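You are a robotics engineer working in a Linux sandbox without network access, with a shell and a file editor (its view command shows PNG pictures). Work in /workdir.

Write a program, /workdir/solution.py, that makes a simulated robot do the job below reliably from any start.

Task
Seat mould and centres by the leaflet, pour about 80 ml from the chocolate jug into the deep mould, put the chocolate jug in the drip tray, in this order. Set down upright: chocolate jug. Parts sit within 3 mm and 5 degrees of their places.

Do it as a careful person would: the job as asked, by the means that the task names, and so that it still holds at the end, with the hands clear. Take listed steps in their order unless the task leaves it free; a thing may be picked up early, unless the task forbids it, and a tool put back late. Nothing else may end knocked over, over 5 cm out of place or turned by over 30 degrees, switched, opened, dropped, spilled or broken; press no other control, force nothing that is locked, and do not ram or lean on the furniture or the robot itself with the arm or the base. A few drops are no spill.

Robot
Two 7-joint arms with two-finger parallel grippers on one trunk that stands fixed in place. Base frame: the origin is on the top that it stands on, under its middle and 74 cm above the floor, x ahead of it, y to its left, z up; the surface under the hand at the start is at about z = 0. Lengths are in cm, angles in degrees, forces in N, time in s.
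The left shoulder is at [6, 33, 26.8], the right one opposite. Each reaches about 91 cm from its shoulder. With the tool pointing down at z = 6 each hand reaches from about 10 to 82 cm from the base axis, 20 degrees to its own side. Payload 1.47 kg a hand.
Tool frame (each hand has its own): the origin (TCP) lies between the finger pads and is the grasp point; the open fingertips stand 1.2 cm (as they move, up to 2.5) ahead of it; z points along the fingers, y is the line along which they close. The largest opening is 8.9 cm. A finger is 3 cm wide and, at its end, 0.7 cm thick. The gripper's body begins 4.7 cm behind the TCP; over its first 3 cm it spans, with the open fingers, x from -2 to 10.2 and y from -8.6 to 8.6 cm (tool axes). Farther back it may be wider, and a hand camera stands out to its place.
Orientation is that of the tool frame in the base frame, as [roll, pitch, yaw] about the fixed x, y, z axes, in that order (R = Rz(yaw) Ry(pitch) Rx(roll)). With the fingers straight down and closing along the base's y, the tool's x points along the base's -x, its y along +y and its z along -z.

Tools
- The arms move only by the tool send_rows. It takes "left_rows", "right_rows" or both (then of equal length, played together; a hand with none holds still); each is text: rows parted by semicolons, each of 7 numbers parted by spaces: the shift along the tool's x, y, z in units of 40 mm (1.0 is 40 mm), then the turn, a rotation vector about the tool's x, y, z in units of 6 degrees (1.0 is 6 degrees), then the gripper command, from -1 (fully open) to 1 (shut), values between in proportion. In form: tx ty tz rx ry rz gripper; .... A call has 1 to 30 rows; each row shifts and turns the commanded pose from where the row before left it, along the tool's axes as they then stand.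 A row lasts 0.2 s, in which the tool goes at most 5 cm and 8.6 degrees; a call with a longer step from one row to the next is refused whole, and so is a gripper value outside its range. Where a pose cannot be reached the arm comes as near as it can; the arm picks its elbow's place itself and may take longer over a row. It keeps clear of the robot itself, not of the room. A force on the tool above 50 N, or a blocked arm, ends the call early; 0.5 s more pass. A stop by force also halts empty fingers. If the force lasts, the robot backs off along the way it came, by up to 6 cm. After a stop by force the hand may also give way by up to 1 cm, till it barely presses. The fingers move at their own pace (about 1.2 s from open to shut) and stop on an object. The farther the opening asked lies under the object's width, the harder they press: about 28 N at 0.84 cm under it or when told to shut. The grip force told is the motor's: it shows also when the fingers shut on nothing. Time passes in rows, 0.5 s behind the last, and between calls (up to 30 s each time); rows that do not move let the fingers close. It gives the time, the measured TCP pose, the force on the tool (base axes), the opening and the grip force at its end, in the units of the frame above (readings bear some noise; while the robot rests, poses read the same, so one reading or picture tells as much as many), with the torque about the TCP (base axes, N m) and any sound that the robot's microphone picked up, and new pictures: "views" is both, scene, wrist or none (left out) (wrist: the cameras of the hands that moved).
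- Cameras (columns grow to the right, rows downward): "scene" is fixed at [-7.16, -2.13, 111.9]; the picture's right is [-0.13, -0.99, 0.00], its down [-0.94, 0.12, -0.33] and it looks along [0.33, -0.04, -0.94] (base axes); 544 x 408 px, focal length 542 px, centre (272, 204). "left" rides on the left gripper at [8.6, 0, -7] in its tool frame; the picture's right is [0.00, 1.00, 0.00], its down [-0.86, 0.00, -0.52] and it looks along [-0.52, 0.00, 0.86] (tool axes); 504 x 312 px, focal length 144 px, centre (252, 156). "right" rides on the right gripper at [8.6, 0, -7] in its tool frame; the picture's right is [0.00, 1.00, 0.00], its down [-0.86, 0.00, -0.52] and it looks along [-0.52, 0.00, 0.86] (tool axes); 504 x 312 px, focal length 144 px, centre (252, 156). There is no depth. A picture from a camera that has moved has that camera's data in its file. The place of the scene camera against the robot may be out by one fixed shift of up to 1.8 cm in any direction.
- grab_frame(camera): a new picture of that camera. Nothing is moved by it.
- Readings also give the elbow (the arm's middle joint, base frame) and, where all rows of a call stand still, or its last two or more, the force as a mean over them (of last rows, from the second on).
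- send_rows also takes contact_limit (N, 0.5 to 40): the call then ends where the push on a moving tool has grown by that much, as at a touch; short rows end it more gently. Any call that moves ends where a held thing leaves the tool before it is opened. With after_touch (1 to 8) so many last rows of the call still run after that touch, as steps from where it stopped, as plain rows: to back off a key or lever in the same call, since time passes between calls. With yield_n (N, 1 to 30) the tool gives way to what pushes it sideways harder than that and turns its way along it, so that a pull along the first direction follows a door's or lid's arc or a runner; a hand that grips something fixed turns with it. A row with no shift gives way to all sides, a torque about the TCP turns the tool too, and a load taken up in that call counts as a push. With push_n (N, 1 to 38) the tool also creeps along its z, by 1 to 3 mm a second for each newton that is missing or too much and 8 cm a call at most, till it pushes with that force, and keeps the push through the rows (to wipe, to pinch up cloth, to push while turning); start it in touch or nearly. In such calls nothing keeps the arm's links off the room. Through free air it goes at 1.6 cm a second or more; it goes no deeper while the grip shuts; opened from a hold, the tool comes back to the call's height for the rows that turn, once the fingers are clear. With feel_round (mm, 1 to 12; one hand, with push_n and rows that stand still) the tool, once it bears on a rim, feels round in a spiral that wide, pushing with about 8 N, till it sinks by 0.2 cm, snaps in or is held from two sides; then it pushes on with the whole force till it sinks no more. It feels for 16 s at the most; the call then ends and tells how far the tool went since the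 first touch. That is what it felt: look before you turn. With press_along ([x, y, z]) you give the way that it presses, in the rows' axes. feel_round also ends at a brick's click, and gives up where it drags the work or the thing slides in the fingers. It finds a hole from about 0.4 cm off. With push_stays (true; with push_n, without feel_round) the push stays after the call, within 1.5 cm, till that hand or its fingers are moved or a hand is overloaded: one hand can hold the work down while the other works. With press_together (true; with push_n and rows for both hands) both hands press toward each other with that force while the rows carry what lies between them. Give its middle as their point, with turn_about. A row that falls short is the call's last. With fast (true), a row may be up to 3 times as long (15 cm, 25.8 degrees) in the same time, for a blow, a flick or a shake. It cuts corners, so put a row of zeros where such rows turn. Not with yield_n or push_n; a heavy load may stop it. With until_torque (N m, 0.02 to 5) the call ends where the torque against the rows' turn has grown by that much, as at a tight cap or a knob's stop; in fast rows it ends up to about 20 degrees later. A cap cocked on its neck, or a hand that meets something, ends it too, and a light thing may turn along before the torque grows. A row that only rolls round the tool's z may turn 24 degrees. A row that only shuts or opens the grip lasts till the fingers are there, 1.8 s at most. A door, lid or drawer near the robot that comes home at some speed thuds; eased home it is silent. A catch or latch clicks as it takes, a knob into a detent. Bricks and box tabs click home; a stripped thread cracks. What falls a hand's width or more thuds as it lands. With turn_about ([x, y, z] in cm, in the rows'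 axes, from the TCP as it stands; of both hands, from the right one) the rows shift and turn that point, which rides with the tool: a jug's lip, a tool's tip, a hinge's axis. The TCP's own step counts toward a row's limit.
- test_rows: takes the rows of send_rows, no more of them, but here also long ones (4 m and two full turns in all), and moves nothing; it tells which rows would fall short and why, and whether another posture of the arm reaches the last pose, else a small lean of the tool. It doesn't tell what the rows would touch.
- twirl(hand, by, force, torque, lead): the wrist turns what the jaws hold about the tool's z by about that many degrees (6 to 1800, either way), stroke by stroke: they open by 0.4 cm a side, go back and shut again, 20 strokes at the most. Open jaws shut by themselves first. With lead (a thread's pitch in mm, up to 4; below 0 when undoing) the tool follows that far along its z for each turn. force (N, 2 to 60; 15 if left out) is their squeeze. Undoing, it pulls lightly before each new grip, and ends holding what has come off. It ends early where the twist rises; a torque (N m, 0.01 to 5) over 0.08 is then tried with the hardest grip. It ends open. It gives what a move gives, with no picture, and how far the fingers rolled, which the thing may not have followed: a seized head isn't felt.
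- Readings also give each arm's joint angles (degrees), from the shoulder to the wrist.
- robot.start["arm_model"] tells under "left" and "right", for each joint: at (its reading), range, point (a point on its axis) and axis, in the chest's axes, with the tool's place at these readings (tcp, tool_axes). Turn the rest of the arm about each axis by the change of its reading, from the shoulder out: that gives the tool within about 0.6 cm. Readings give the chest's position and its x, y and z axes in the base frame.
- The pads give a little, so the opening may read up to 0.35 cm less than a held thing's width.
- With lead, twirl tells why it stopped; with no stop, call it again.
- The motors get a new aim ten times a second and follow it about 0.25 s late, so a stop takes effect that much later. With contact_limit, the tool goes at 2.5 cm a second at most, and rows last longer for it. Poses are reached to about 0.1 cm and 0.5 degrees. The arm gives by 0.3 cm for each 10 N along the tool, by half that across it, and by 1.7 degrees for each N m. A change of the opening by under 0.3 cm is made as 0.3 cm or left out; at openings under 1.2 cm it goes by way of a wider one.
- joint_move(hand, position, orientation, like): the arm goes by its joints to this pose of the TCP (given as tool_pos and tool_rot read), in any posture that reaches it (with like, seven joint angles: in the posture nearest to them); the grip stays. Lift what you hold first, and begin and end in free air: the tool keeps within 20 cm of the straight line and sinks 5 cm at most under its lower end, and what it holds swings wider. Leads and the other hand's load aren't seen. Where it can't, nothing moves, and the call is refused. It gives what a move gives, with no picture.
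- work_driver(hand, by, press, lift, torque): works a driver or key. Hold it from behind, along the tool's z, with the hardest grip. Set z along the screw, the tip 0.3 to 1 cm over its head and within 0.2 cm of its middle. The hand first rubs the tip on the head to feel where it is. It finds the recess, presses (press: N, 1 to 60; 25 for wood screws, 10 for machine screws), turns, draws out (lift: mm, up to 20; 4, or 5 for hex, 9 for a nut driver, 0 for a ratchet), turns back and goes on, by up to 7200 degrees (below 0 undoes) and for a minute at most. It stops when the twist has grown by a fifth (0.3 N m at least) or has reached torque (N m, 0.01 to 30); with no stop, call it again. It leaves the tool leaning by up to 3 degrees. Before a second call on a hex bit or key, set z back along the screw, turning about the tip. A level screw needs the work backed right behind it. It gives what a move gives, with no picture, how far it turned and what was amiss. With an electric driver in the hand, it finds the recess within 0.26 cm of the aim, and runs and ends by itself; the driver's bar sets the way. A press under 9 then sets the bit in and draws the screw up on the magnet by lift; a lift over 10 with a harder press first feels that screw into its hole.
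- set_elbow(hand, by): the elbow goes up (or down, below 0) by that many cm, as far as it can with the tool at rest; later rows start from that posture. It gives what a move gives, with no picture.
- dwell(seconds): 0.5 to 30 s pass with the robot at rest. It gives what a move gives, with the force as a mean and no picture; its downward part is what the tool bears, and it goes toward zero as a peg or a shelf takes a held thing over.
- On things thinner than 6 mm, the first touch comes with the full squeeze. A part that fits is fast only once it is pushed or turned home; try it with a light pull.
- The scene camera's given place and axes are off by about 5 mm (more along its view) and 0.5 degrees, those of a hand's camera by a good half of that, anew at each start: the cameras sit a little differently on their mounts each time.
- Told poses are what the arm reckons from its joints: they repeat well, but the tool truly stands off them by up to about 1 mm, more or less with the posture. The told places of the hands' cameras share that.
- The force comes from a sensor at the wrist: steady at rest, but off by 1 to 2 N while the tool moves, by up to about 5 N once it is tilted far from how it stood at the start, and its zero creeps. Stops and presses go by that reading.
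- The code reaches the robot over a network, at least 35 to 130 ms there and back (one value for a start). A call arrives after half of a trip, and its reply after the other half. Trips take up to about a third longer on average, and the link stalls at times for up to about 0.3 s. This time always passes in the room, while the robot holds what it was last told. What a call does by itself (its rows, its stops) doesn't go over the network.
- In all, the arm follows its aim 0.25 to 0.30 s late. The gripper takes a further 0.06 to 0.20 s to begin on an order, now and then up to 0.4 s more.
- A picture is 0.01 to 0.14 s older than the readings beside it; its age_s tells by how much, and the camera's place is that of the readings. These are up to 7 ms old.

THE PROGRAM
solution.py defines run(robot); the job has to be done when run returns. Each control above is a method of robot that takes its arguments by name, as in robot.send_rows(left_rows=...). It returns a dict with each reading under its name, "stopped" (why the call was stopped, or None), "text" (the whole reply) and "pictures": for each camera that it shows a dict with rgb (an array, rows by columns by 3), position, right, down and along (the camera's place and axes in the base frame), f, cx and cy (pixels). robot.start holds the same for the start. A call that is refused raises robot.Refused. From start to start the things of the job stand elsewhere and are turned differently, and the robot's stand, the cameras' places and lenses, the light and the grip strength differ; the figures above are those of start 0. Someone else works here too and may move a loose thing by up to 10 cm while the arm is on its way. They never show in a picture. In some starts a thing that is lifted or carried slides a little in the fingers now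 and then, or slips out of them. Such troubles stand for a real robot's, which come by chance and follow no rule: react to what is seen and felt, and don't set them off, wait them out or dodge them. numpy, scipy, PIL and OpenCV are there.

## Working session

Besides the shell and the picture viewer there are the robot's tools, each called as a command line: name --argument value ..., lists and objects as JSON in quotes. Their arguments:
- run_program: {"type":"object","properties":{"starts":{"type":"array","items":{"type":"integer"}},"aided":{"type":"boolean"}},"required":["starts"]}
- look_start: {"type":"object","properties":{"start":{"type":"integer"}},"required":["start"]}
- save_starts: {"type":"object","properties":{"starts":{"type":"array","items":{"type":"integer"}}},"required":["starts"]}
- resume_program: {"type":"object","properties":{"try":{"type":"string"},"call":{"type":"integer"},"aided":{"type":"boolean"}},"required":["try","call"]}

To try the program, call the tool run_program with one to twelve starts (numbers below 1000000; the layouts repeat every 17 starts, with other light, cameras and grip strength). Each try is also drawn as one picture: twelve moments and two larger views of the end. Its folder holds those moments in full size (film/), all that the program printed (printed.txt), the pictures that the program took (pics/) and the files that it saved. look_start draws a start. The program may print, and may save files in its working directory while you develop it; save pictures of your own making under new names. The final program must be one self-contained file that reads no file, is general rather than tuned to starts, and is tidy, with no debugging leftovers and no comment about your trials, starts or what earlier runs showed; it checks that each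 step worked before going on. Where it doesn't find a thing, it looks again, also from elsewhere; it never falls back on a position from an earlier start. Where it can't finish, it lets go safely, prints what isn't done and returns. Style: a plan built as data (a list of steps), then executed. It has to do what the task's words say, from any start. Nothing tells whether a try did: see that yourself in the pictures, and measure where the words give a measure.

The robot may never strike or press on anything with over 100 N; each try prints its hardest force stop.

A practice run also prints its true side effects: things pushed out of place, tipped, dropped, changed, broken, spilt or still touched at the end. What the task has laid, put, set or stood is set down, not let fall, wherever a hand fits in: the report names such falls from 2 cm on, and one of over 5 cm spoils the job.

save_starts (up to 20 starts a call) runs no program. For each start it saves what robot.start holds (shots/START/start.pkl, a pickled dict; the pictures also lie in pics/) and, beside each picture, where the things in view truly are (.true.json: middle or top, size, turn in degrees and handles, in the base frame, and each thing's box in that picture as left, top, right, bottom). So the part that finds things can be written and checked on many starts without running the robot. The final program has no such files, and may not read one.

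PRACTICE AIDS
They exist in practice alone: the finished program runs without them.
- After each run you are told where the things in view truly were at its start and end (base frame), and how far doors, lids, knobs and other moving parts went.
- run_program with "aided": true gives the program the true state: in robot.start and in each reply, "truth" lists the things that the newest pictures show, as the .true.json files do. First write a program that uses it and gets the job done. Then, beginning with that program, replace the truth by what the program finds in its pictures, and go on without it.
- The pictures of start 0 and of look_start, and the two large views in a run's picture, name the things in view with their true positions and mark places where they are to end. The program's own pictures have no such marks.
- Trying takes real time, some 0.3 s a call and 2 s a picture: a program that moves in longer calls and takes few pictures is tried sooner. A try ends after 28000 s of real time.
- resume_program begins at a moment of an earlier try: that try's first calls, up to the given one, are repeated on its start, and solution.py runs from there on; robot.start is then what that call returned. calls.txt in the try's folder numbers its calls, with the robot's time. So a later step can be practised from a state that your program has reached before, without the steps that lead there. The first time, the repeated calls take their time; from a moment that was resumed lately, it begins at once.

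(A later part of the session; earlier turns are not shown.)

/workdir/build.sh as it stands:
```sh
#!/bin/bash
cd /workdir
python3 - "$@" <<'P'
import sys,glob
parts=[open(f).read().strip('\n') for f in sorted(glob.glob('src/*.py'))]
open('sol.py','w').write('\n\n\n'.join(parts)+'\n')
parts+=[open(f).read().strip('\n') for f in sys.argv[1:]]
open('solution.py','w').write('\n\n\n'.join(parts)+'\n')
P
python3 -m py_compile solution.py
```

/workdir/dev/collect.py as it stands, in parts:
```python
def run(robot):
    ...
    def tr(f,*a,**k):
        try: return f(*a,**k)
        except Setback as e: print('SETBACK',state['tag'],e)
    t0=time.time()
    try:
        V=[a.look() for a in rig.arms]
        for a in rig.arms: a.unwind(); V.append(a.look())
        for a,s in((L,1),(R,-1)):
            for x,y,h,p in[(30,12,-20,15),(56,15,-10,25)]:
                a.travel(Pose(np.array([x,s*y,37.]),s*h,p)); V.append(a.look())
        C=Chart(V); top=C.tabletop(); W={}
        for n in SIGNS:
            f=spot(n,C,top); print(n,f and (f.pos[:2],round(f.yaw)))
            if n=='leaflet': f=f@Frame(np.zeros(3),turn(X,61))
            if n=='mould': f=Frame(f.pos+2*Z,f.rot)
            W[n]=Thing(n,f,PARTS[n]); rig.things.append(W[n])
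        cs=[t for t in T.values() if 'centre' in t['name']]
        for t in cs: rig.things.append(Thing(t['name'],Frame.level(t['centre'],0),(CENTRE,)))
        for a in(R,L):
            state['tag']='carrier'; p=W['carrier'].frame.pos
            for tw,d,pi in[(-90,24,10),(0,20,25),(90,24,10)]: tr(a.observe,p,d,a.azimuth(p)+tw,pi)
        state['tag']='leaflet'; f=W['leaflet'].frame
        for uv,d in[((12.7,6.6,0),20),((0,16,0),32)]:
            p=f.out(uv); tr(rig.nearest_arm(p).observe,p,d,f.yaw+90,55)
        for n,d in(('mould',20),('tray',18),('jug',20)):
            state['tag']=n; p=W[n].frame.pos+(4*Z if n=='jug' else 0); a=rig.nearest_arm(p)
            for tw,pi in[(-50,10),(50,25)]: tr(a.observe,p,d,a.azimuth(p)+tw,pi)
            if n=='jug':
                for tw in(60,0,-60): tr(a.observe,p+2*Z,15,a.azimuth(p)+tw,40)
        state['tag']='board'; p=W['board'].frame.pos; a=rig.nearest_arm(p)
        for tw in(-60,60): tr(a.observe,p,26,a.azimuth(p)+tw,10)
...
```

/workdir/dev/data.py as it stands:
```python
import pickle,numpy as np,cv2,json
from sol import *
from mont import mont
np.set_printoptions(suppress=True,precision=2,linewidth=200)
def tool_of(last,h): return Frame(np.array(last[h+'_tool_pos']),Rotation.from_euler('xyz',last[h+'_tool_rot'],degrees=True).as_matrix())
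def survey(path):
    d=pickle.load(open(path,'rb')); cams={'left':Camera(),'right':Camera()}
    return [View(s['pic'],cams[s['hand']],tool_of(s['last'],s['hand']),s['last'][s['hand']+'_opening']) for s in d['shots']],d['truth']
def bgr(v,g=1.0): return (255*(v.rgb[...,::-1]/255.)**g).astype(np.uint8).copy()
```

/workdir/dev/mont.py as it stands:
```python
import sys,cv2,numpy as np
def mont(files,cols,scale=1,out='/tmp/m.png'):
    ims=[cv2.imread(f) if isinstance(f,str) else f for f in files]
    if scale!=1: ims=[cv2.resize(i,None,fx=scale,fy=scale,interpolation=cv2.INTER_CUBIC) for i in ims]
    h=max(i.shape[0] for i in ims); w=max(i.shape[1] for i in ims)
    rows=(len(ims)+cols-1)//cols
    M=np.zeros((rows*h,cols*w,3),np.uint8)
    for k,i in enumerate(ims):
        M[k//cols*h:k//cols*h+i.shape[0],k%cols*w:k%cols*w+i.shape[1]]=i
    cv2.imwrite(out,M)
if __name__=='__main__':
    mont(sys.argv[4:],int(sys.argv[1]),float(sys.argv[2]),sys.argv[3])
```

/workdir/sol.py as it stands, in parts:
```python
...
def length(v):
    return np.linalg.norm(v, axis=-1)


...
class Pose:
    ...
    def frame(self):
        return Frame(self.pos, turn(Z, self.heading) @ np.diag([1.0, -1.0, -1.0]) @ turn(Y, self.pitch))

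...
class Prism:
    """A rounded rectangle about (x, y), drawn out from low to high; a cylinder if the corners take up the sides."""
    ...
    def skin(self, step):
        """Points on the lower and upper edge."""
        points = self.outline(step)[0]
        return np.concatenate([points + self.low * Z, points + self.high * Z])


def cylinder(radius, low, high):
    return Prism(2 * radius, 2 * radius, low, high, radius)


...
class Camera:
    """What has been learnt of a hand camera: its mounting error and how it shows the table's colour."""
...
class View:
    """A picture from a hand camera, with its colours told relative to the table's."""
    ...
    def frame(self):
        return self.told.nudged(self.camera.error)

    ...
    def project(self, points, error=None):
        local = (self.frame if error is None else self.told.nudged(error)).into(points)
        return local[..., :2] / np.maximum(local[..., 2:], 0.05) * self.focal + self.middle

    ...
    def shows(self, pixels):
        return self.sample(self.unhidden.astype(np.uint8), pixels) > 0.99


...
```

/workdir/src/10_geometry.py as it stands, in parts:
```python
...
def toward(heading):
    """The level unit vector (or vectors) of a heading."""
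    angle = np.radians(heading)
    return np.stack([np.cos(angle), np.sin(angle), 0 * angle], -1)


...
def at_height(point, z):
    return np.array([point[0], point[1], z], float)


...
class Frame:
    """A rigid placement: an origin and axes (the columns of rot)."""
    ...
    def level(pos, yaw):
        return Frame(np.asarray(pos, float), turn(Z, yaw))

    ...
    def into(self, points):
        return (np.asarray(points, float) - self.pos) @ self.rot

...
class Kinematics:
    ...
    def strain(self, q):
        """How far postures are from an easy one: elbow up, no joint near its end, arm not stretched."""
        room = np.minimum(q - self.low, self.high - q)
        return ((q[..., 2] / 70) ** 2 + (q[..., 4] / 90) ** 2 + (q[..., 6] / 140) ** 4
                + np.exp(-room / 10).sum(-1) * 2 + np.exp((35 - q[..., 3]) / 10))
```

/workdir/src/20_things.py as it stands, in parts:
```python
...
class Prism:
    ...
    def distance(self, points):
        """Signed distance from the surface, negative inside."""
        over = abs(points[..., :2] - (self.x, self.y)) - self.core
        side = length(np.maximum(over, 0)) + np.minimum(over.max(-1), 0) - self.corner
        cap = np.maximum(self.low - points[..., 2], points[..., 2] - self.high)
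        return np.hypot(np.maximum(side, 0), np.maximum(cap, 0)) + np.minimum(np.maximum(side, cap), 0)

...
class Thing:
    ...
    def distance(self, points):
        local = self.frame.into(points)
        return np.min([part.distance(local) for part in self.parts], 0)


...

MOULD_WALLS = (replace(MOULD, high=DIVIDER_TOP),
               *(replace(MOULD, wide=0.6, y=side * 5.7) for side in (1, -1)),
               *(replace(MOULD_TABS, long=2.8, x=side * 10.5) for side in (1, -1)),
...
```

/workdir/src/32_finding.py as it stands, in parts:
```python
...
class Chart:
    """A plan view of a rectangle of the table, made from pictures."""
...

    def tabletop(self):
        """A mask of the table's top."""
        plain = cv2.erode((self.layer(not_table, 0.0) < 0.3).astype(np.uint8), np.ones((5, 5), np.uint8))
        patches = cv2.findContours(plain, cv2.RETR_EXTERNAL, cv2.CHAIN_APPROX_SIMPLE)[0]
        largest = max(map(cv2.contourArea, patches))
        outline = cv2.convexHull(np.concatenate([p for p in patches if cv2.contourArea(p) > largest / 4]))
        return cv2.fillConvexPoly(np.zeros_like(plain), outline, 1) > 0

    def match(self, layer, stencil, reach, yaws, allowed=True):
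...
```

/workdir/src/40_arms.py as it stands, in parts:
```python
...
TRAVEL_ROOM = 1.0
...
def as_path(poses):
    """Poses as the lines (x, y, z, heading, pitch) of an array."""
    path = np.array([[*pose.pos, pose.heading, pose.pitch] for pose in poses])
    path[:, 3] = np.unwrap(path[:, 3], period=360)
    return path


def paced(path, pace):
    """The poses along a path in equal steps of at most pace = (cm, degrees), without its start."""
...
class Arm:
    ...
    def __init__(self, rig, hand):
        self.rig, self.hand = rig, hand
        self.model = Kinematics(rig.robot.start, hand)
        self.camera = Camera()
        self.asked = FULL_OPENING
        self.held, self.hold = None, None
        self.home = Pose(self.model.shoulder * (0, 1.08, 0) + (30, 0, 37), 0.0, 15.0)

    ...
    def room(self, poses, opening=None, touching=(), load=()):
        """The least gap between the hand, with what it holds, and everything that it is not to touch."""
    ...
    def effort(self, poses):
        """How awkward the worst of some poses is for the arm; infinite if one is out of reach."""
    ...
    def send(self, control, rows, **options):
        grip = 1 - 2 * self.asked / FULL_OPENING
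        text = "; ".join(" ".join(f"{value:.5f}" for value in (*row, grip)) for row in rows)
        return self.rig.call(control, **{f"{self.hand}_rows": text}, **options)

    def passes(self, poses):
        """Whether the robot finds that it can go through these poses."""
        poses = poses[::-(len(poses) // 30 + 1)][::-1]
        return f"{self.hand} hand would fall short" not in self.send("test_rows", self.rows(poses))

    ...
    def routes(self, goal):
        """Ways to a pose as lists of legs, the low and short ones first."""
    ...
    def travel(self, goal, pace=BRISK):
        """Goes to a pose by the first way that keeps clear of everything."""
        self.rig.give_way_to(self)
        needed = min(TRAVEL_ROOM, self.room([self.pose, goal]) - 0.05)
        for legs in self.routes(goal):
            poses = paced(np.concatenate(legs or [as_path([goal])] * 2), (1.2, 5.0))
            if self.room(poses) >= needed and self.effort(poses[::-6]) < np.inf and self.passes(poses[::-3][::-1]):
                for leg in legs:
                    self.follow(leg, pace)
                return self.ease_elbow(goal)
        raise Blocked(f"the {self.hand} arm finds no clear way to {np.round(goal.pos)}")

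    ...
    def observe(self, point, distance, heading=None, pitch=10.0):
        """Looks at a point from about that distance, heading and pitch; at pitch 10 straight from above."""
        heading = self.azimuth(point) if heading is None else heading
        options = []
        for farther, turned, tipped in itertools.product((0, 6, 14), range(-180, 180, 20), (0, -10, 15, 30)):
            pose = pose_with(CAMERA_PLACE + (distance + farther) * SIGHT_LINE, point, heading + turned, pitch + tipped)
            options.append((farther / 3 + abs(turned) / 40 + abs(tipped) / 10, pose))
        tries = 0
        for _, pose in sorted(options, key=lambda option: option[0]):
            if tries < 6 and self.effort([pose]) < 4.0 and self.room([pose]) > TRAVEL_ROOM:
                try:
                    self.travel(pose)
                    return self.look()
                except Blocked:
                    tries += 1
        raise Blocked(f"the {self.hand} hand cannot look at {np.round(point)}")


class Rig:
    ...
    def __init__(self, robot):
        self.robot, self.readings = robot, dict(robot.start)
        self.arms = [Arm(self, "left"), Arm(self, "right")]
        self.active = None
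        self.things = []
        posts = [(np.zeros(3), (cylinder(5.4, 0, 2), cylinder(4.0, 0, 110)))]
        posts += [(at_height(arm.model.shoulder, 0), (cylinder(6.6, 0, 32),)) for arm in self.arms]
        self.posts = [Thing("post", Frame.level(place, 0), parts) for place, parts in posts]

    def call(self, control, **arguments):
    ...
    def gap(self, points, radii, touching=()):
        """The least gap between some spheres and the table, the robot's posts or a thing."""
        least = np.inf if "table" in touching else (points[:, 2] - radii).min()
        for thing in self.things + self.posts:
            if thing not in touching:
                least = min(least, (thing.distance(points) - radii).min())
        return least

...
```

View /tmp/m.png

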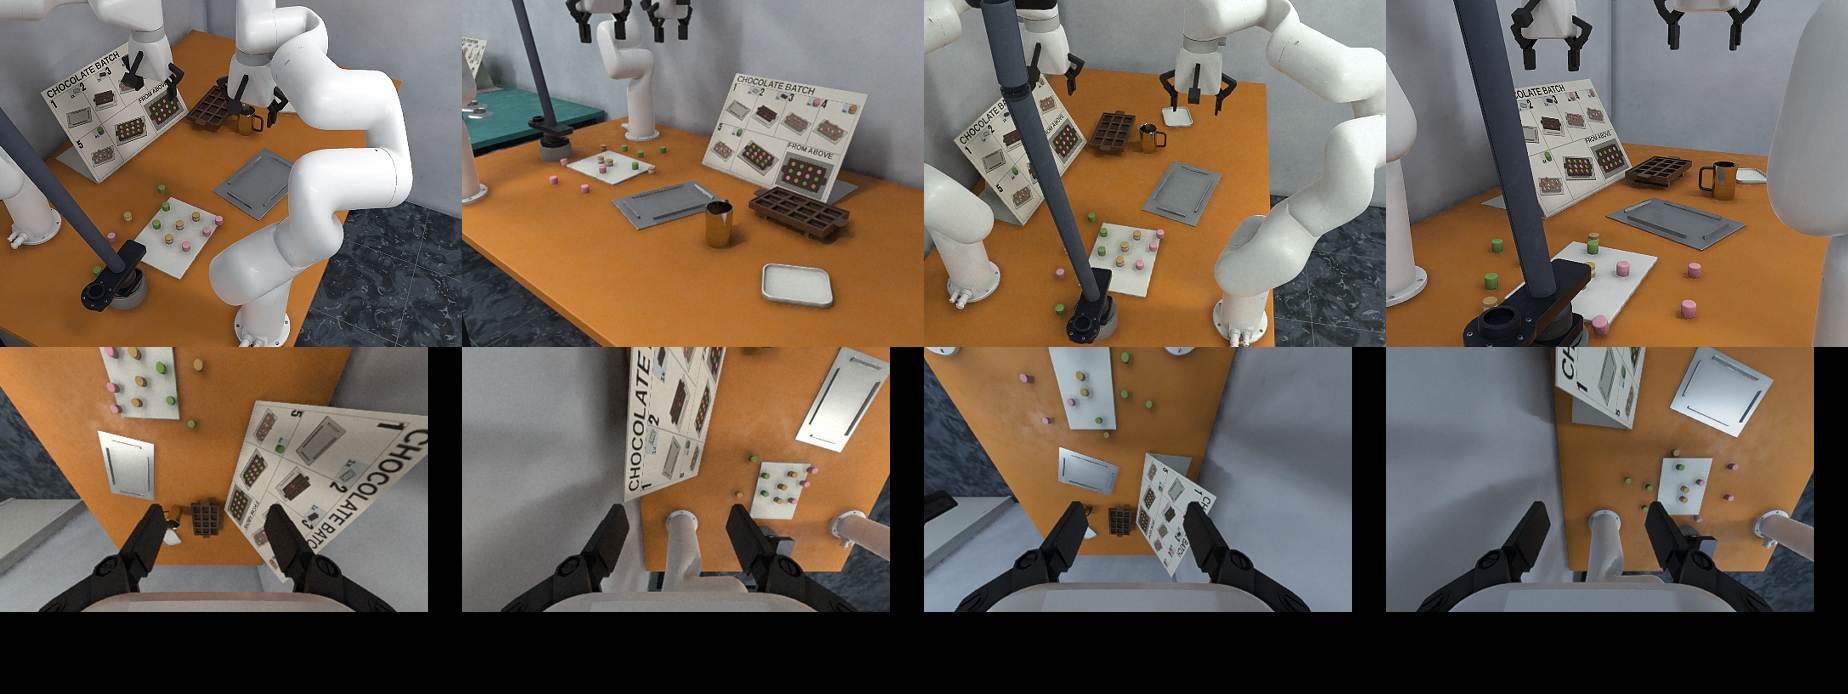

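```bash
cd /workdir && cat >> dev/data.py <<'E'
def load(path):
    d=pickle.load(open(path,'rb')); cams={'left':Camera(),'right':Camera()}; V=[]
    for s in d['shots']:
        v=View(s['pic'],cams[s['hand']],tool_of(s['last'],s['hand']),s['last'][s['hand']+'_opening']); v.tag=s['tag']; v.hand=s['hand']; v.truth=s.get('truth'); v.last=s['last']; V.append(v)
    return V,d['truth']
def crop(v,P,half,k,g=1.0,pts=(),dots=()):
    c=v.project(np.array(P,float)); M=np.array([[k,0,(half-c[0])*k],[0,k,(half-c[1])*k]])
    im=cv2.warpAffine(bgr(v,g),M,(int(2*half*k),)*2,flags=cv2.INTER_CUBIC)
    cols=[(0,0,255),(0,255,0),(255,0,0),(255,255,0),(255,0,255)]
    for i,p in enumerate([v.project(p) for p in pts]+list(dots)):
        for q in np.asarray(p).reshape(-1,2)@M[:,:2].T+M[:,2]:
            if np.isfinite(q).all() and abs(q).max()<9999: cv2.circle(im,(int(q[0]*16),int(q[1]*16)),16,cols[i%5],-1,cv2.LINE_AA,4)
    return im
E
./py - <<'E'
from data import *
V,T=load('runs/012_start204/S.pkl')
parts=[cylinder(4.6,0,3.5),Prism(16,5.5,5.5,7.5,1.0,x=-1),cylinder(2,12,25)]
ims=[crop(V[i],(0,0,6),60,3.6,.5,[p.skin(.5) for p in parts]) for i in (0,1,4,8,9,12,13,42)]
mont(ims,4,1,'/tmp/m.png')
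E
```

```text
(no output)
```

View /tmp/m.png

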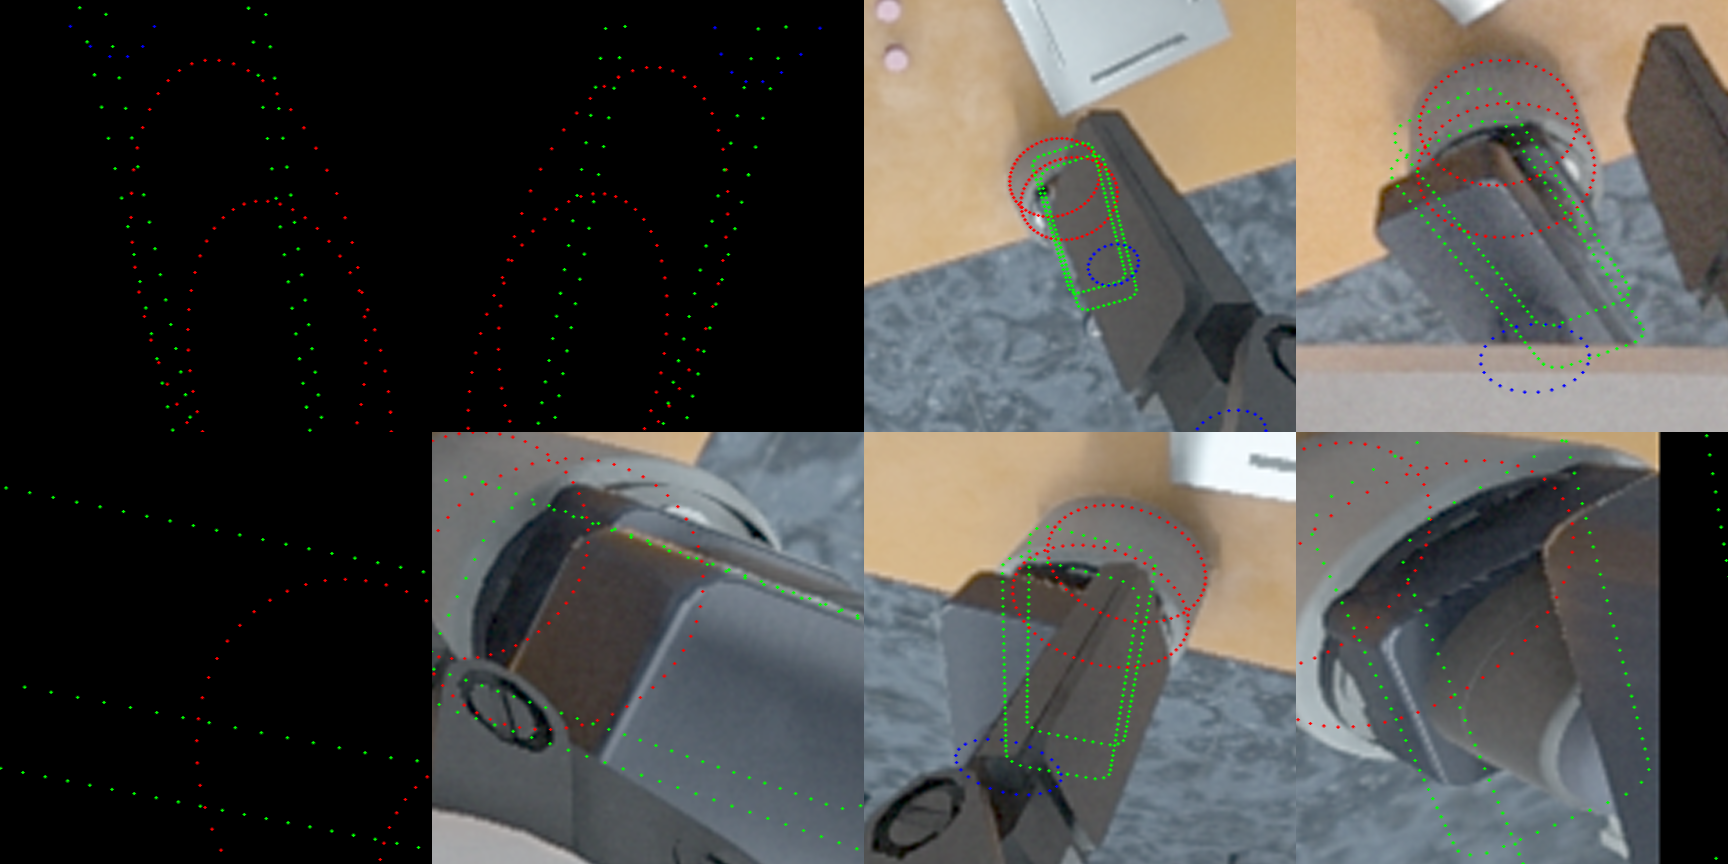

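```bash
cd /workdir && ./py - <<'E'
from data import *
parts=[cylinder(5,0,4),Prism(17,5.6,10.5,13,1.0,x=-1.5),cylinder(2,13,30)]
ims=[]
import os
c=Camera();c.table=np.ones(3)
for s in sorted(map(int,os.listdir('shots'))):
    st=pickle.load(open(f'shots/{s}/start.pkl','rb')); v=View(st['pictures']['scene'],c,None,0)
    p=v.project(np.array([0,0,8.])); 
    if 30<p[0]<510 and 30<p[1]<380 and v.frame.pos[2]<75 and len(ims)<8:
        d=length(v.frame.pos-[0,0,8]); h=16*v.focal/d; ims.append(cv2.resize(crop(v,(0,0,8),h,200/h,.6,[p.skin(.5) for p in parts]),(400,400))); print(s,v.frame.pos)
mont(ims,4,1,'/tmp/m.png')
E
```

```text
8 [116.19 -71.39  47.71]
15 [ 8.78 74.3  69.96]
101 [ 1.68 77.4  64.49]
106 [-10.01  83.49  52.46]
110 [-40.03 -25.5   36.64]
117 [-59.69 139.08  45.37]
```

View /tmp/m.png

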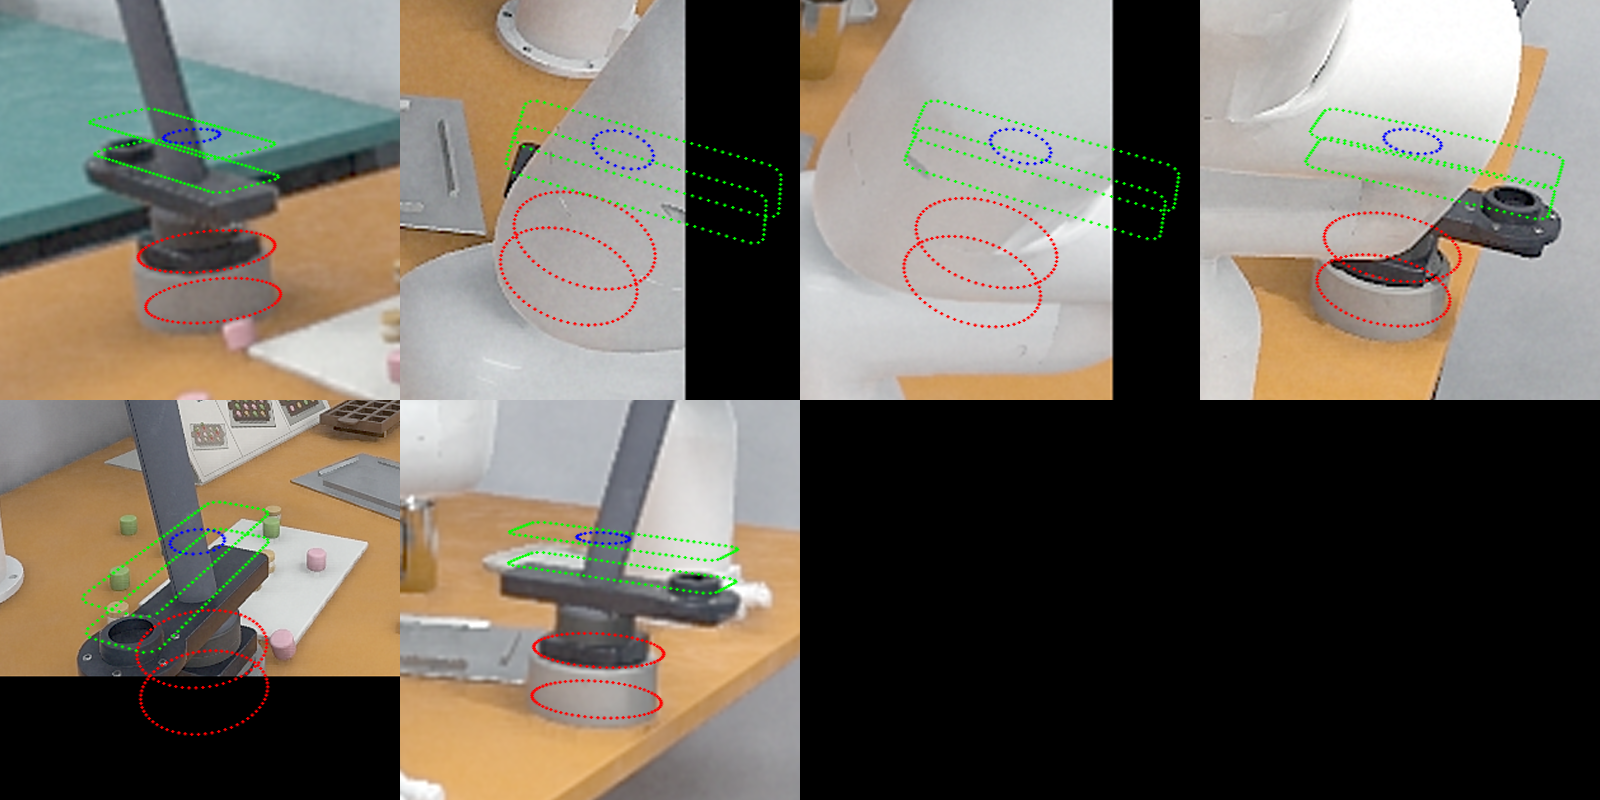

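```bash
cd /workdir && python3 - <<'E'
s=open('src/40_arms.py').read()
s=s.replace('''        posts = [(np.zeros(3), (cylinder(5.4, 0, 2), cylinder(4.0, 0, 110)))]
        posts += [(at_height(arm.model.shoulder, 0), (cylinder(6.6, 0, 32),)) for arm in self.arms]
        self.posts = [Thing("post", Frame.level(place, 0), parts) for place, parts in posts]
''','''        self.fixtures = [Thing("trunk", Frame.level(np.zeros(3), 0), TRUNK)]
        self.fixtures += [Thing("arm base", Frame.level(at_height(arm.model.shoulder, 0), 0), ARM_BASE)
                          for arm in self.arms]
''').replace('self.things + self.posts','self.things + self.fixtures').replace("the table, the robot's posts or a thing","the table, a fixture or a thing")
s=s.replace("(0, 1.08, 0) + (30, 0, 37)","(0, 1.05, 0) + (35, 0, 37)")
s=s.replace('''        needed = min(TRAVEL_ROOM, self.room([self.pose, goal]) - 0.05)
        for legs in self.routes(goal):
            poses = paced(np.concatenate(legs or [as_path([goal])] * 2), (1.2, 5.0))
            if self.room(poses) >= needed and self.effort(poses[::-6]) < np.inf and self.passes(poses[::-3][::-1]):
''','''        needed = min(TRAVEL_ROOM, self.room([self.pose, goal]) - 0.05)
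        allowed = max(self.effort([self.pose, goal]) + 0.7, 2.0)
        for legs in self.routes(goal):
            poses = paced(np.concatenate(legs or [as_path([goal])] * 2), (1.2, 5.0))
            if self.room(poses) >= needed and self.effort(poses[::-5]) < allowed and self.passes(poses[::-3][::-1]):
''')
s=s.replace("self.effort([pose]) < 4.0","self.effort([pose]) < 2.2")
open('src/40_arms.py','w').write(s)
s=open('src/20_things.py').read()
s=s.replace('''
MOULD_WALLS =''','''TRUNK = (cylinder(5.2, 0, 8), Prism(17.4, 6.2, 7.8, 10.6, 0.5, x=-1.5), Prism(20.0, 5.0, 10, 110, 2.0, x=-8.0))
ARM_BASE = (cylinder(6.6, 0, 2), cylinder(5.2, 0, 32))

MOULD_WALLS =''')
open('src/20_things.py','w').write(s)
s=open('src/10_geometry.py').read()
s=s.replace('''        room = np.minimum(q - self.low, self.high - q)
        return ((q[..., 2] / 70) ** 2 + (q[..., 4] / 90) ** 2 + (q[..., 6] / 140) ** 4
                + np.exp(-room / 10).sum(-1) * 2 + np.exp((35 - q[..., 3]) / 10))''','''        room = np.minimum(q - self.low, self.high - q)
        return ((q[..., 2] / 70) ** 2 + (q[..., 4] / 90) ** 2 + (q[..., 6] / 140) ** 4
                + np.exp(-room / 10).sum(-1) * 2 + np.exp((35 - q[..., 3]) / 10) + np.exp((q[..., 3] - 170) / 4))''')
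s=s.replace("arm not stretched.","arm neither stretched nor folded.")
open('src/10_geometry.py','w').write(s)
s=open('src/32_finding.py').read()
s=s.replace('''    def tabletop(self):
        """A mask of the table's top."""
        plain = cv2.erode((self.layer(not_table, 0.0) < 0.3).astype(np.uint8), np.ones((5, 5), np.uint8))
        patches = cv2.findContours(plain, cv2.RETR_EXTERNAL, cv2.CHAIN_APPROX_SIMPLE)[0]
        largest = max(map(cv2.contourArea, patches))
        outline = cv2.convexHull(np.concatenate([p for p in patches if cv2.contourArea(p) > largest / 4]))
        return cv2.fillConvexPoly(np.zeros_like(plain), outline, 1) > 0
''','''    def table(self):
        """The table, as far as the chart goes."""
        plain = cv2.erode((self.layer(not_table, 0.0) < 0.3).astype(np.uint8), np.ones((5, 5), np.uint8))
        patches = cv2.findContours(plain, cv2.RETR_EXTERNAL, cv2.CHAIN_APPROX_SIMPLE)[0]
        largest = max(map(cv2.contourArea, patches))
        columns, rows = np.concatenate([p for p in patches if cv2.contourArea(p) > largest / 4])[:, 0].T
        middle, size, yaw = cv2.minAreaRect(self.points[rows, columns, :2].astype(np.float32))
        return Thing("table", Frame.level([*middle, 0], yaw), (Prism(*np.add(size, 4 * self.step), -1.0, 0.0),))

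    def walls(self, table):
        """A wall behind each edge of the table beyond which no floor shows."""
        layer, top = self.layer(pale, 0.0), table.parts[0]
        for side, half in enumerate([top.long / 2, top.wide / 2] * 2):
            wall = Thing("wall", table.frame @ Frame.level((half + 3) * toward(90 * side), 90 * side), (WALL,))
            out, along, _ = np.moveaxis(wall.frame.into(self.points), -1, 0)
            strip = layer[(out > 1) & (out < 10) & (abs(along) < 35) & np.isfinite(layer)]
            if len(strip) > 200 and strip.mean() > 0.85 and toward(wall.frame.yaw)[0] > -0.5:
                yield wall
''')
open('src/32_finding.py','w').write(s)
s=open('src/20_things.py').read()
s=s.replace("TRUNK =","WALL = Prism(60.0, 400.0, 0.0, 200.0, x=30.0)\nTRUNK =")
open('src/20_things.py','w').write(s)
s=open('dev/collect.py').read()
s=s.replace("top=C.tabletop(); W={}","table=C.table(); top=table.distance(C.points)<0.01; W={}; walls=list(C.walls(table)); rig.fixtures+=walls; print('walls',[(w.frame.pos.round(),round(w.frame.yaw)) for w in walls])")
s=s.replace("[(30,12,-20,15),(56,15,-10,25)]","[(40,10,-25,10),(60,14,-10,30)]")
s=s.replace("for uv,d in[((12.7,6.6,0),20),((0,16,0),32)]","for uv,d in[((3,13,0),29)]")
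s=s.replace("print(n,f and (f.pos[:2],round(f.yaw)))","pass")
s=s.replace("        for a in(R,L):","        print(rig.active.send('test_rows',[[1,0,0,0,0,0]]))\n        for a in(R,L):")
open('dev/collect.py','w').write(s)
E
./build.sh dev/collect.py; ./py - <<'E'
from data import *
for r in (17,22,25):
    V,T=survey(f'runs/010_start{r}/S.pkl'); C=Chart(V); t=C.table(); print(t.frame.pos,t.frame.yaw,t.parts,[(w.frame.pos.round(),round(w.frame.yaw)) for w in C.walls(t)])
E
```

```text
[39.   -4.25  0.  ] 0.0 (Prism(long=np.float64(88.99998474121094), wide=np.float64(137.49996948242188), low=-1.0, high=0.0, corner=0.0, x=0.0, y=0.0),) [(array([86., -4.,  0.]), 0)]
[47.91  3.48  0.  ] 0.3493601977825165 (Prism(long=np.float64(121.71728515625), wide=np.float64(89.5562973022461), low=-1.0, high=0.0, corner=0.0, x=0.0, y=0.0),) [(array([48., 51.,  0.]), 90)]
[47.75  3.75  0.  ] 90.0 (Prism(long=np.float64(89.5), wide=np.float64(121.5), low=-1.0, high=0.0, corner=0.0, x=0.0, y=0.0),) [(array([48., 52.,  0.]), 90), (array([ 48., -44.,   0.]), -90)]
```

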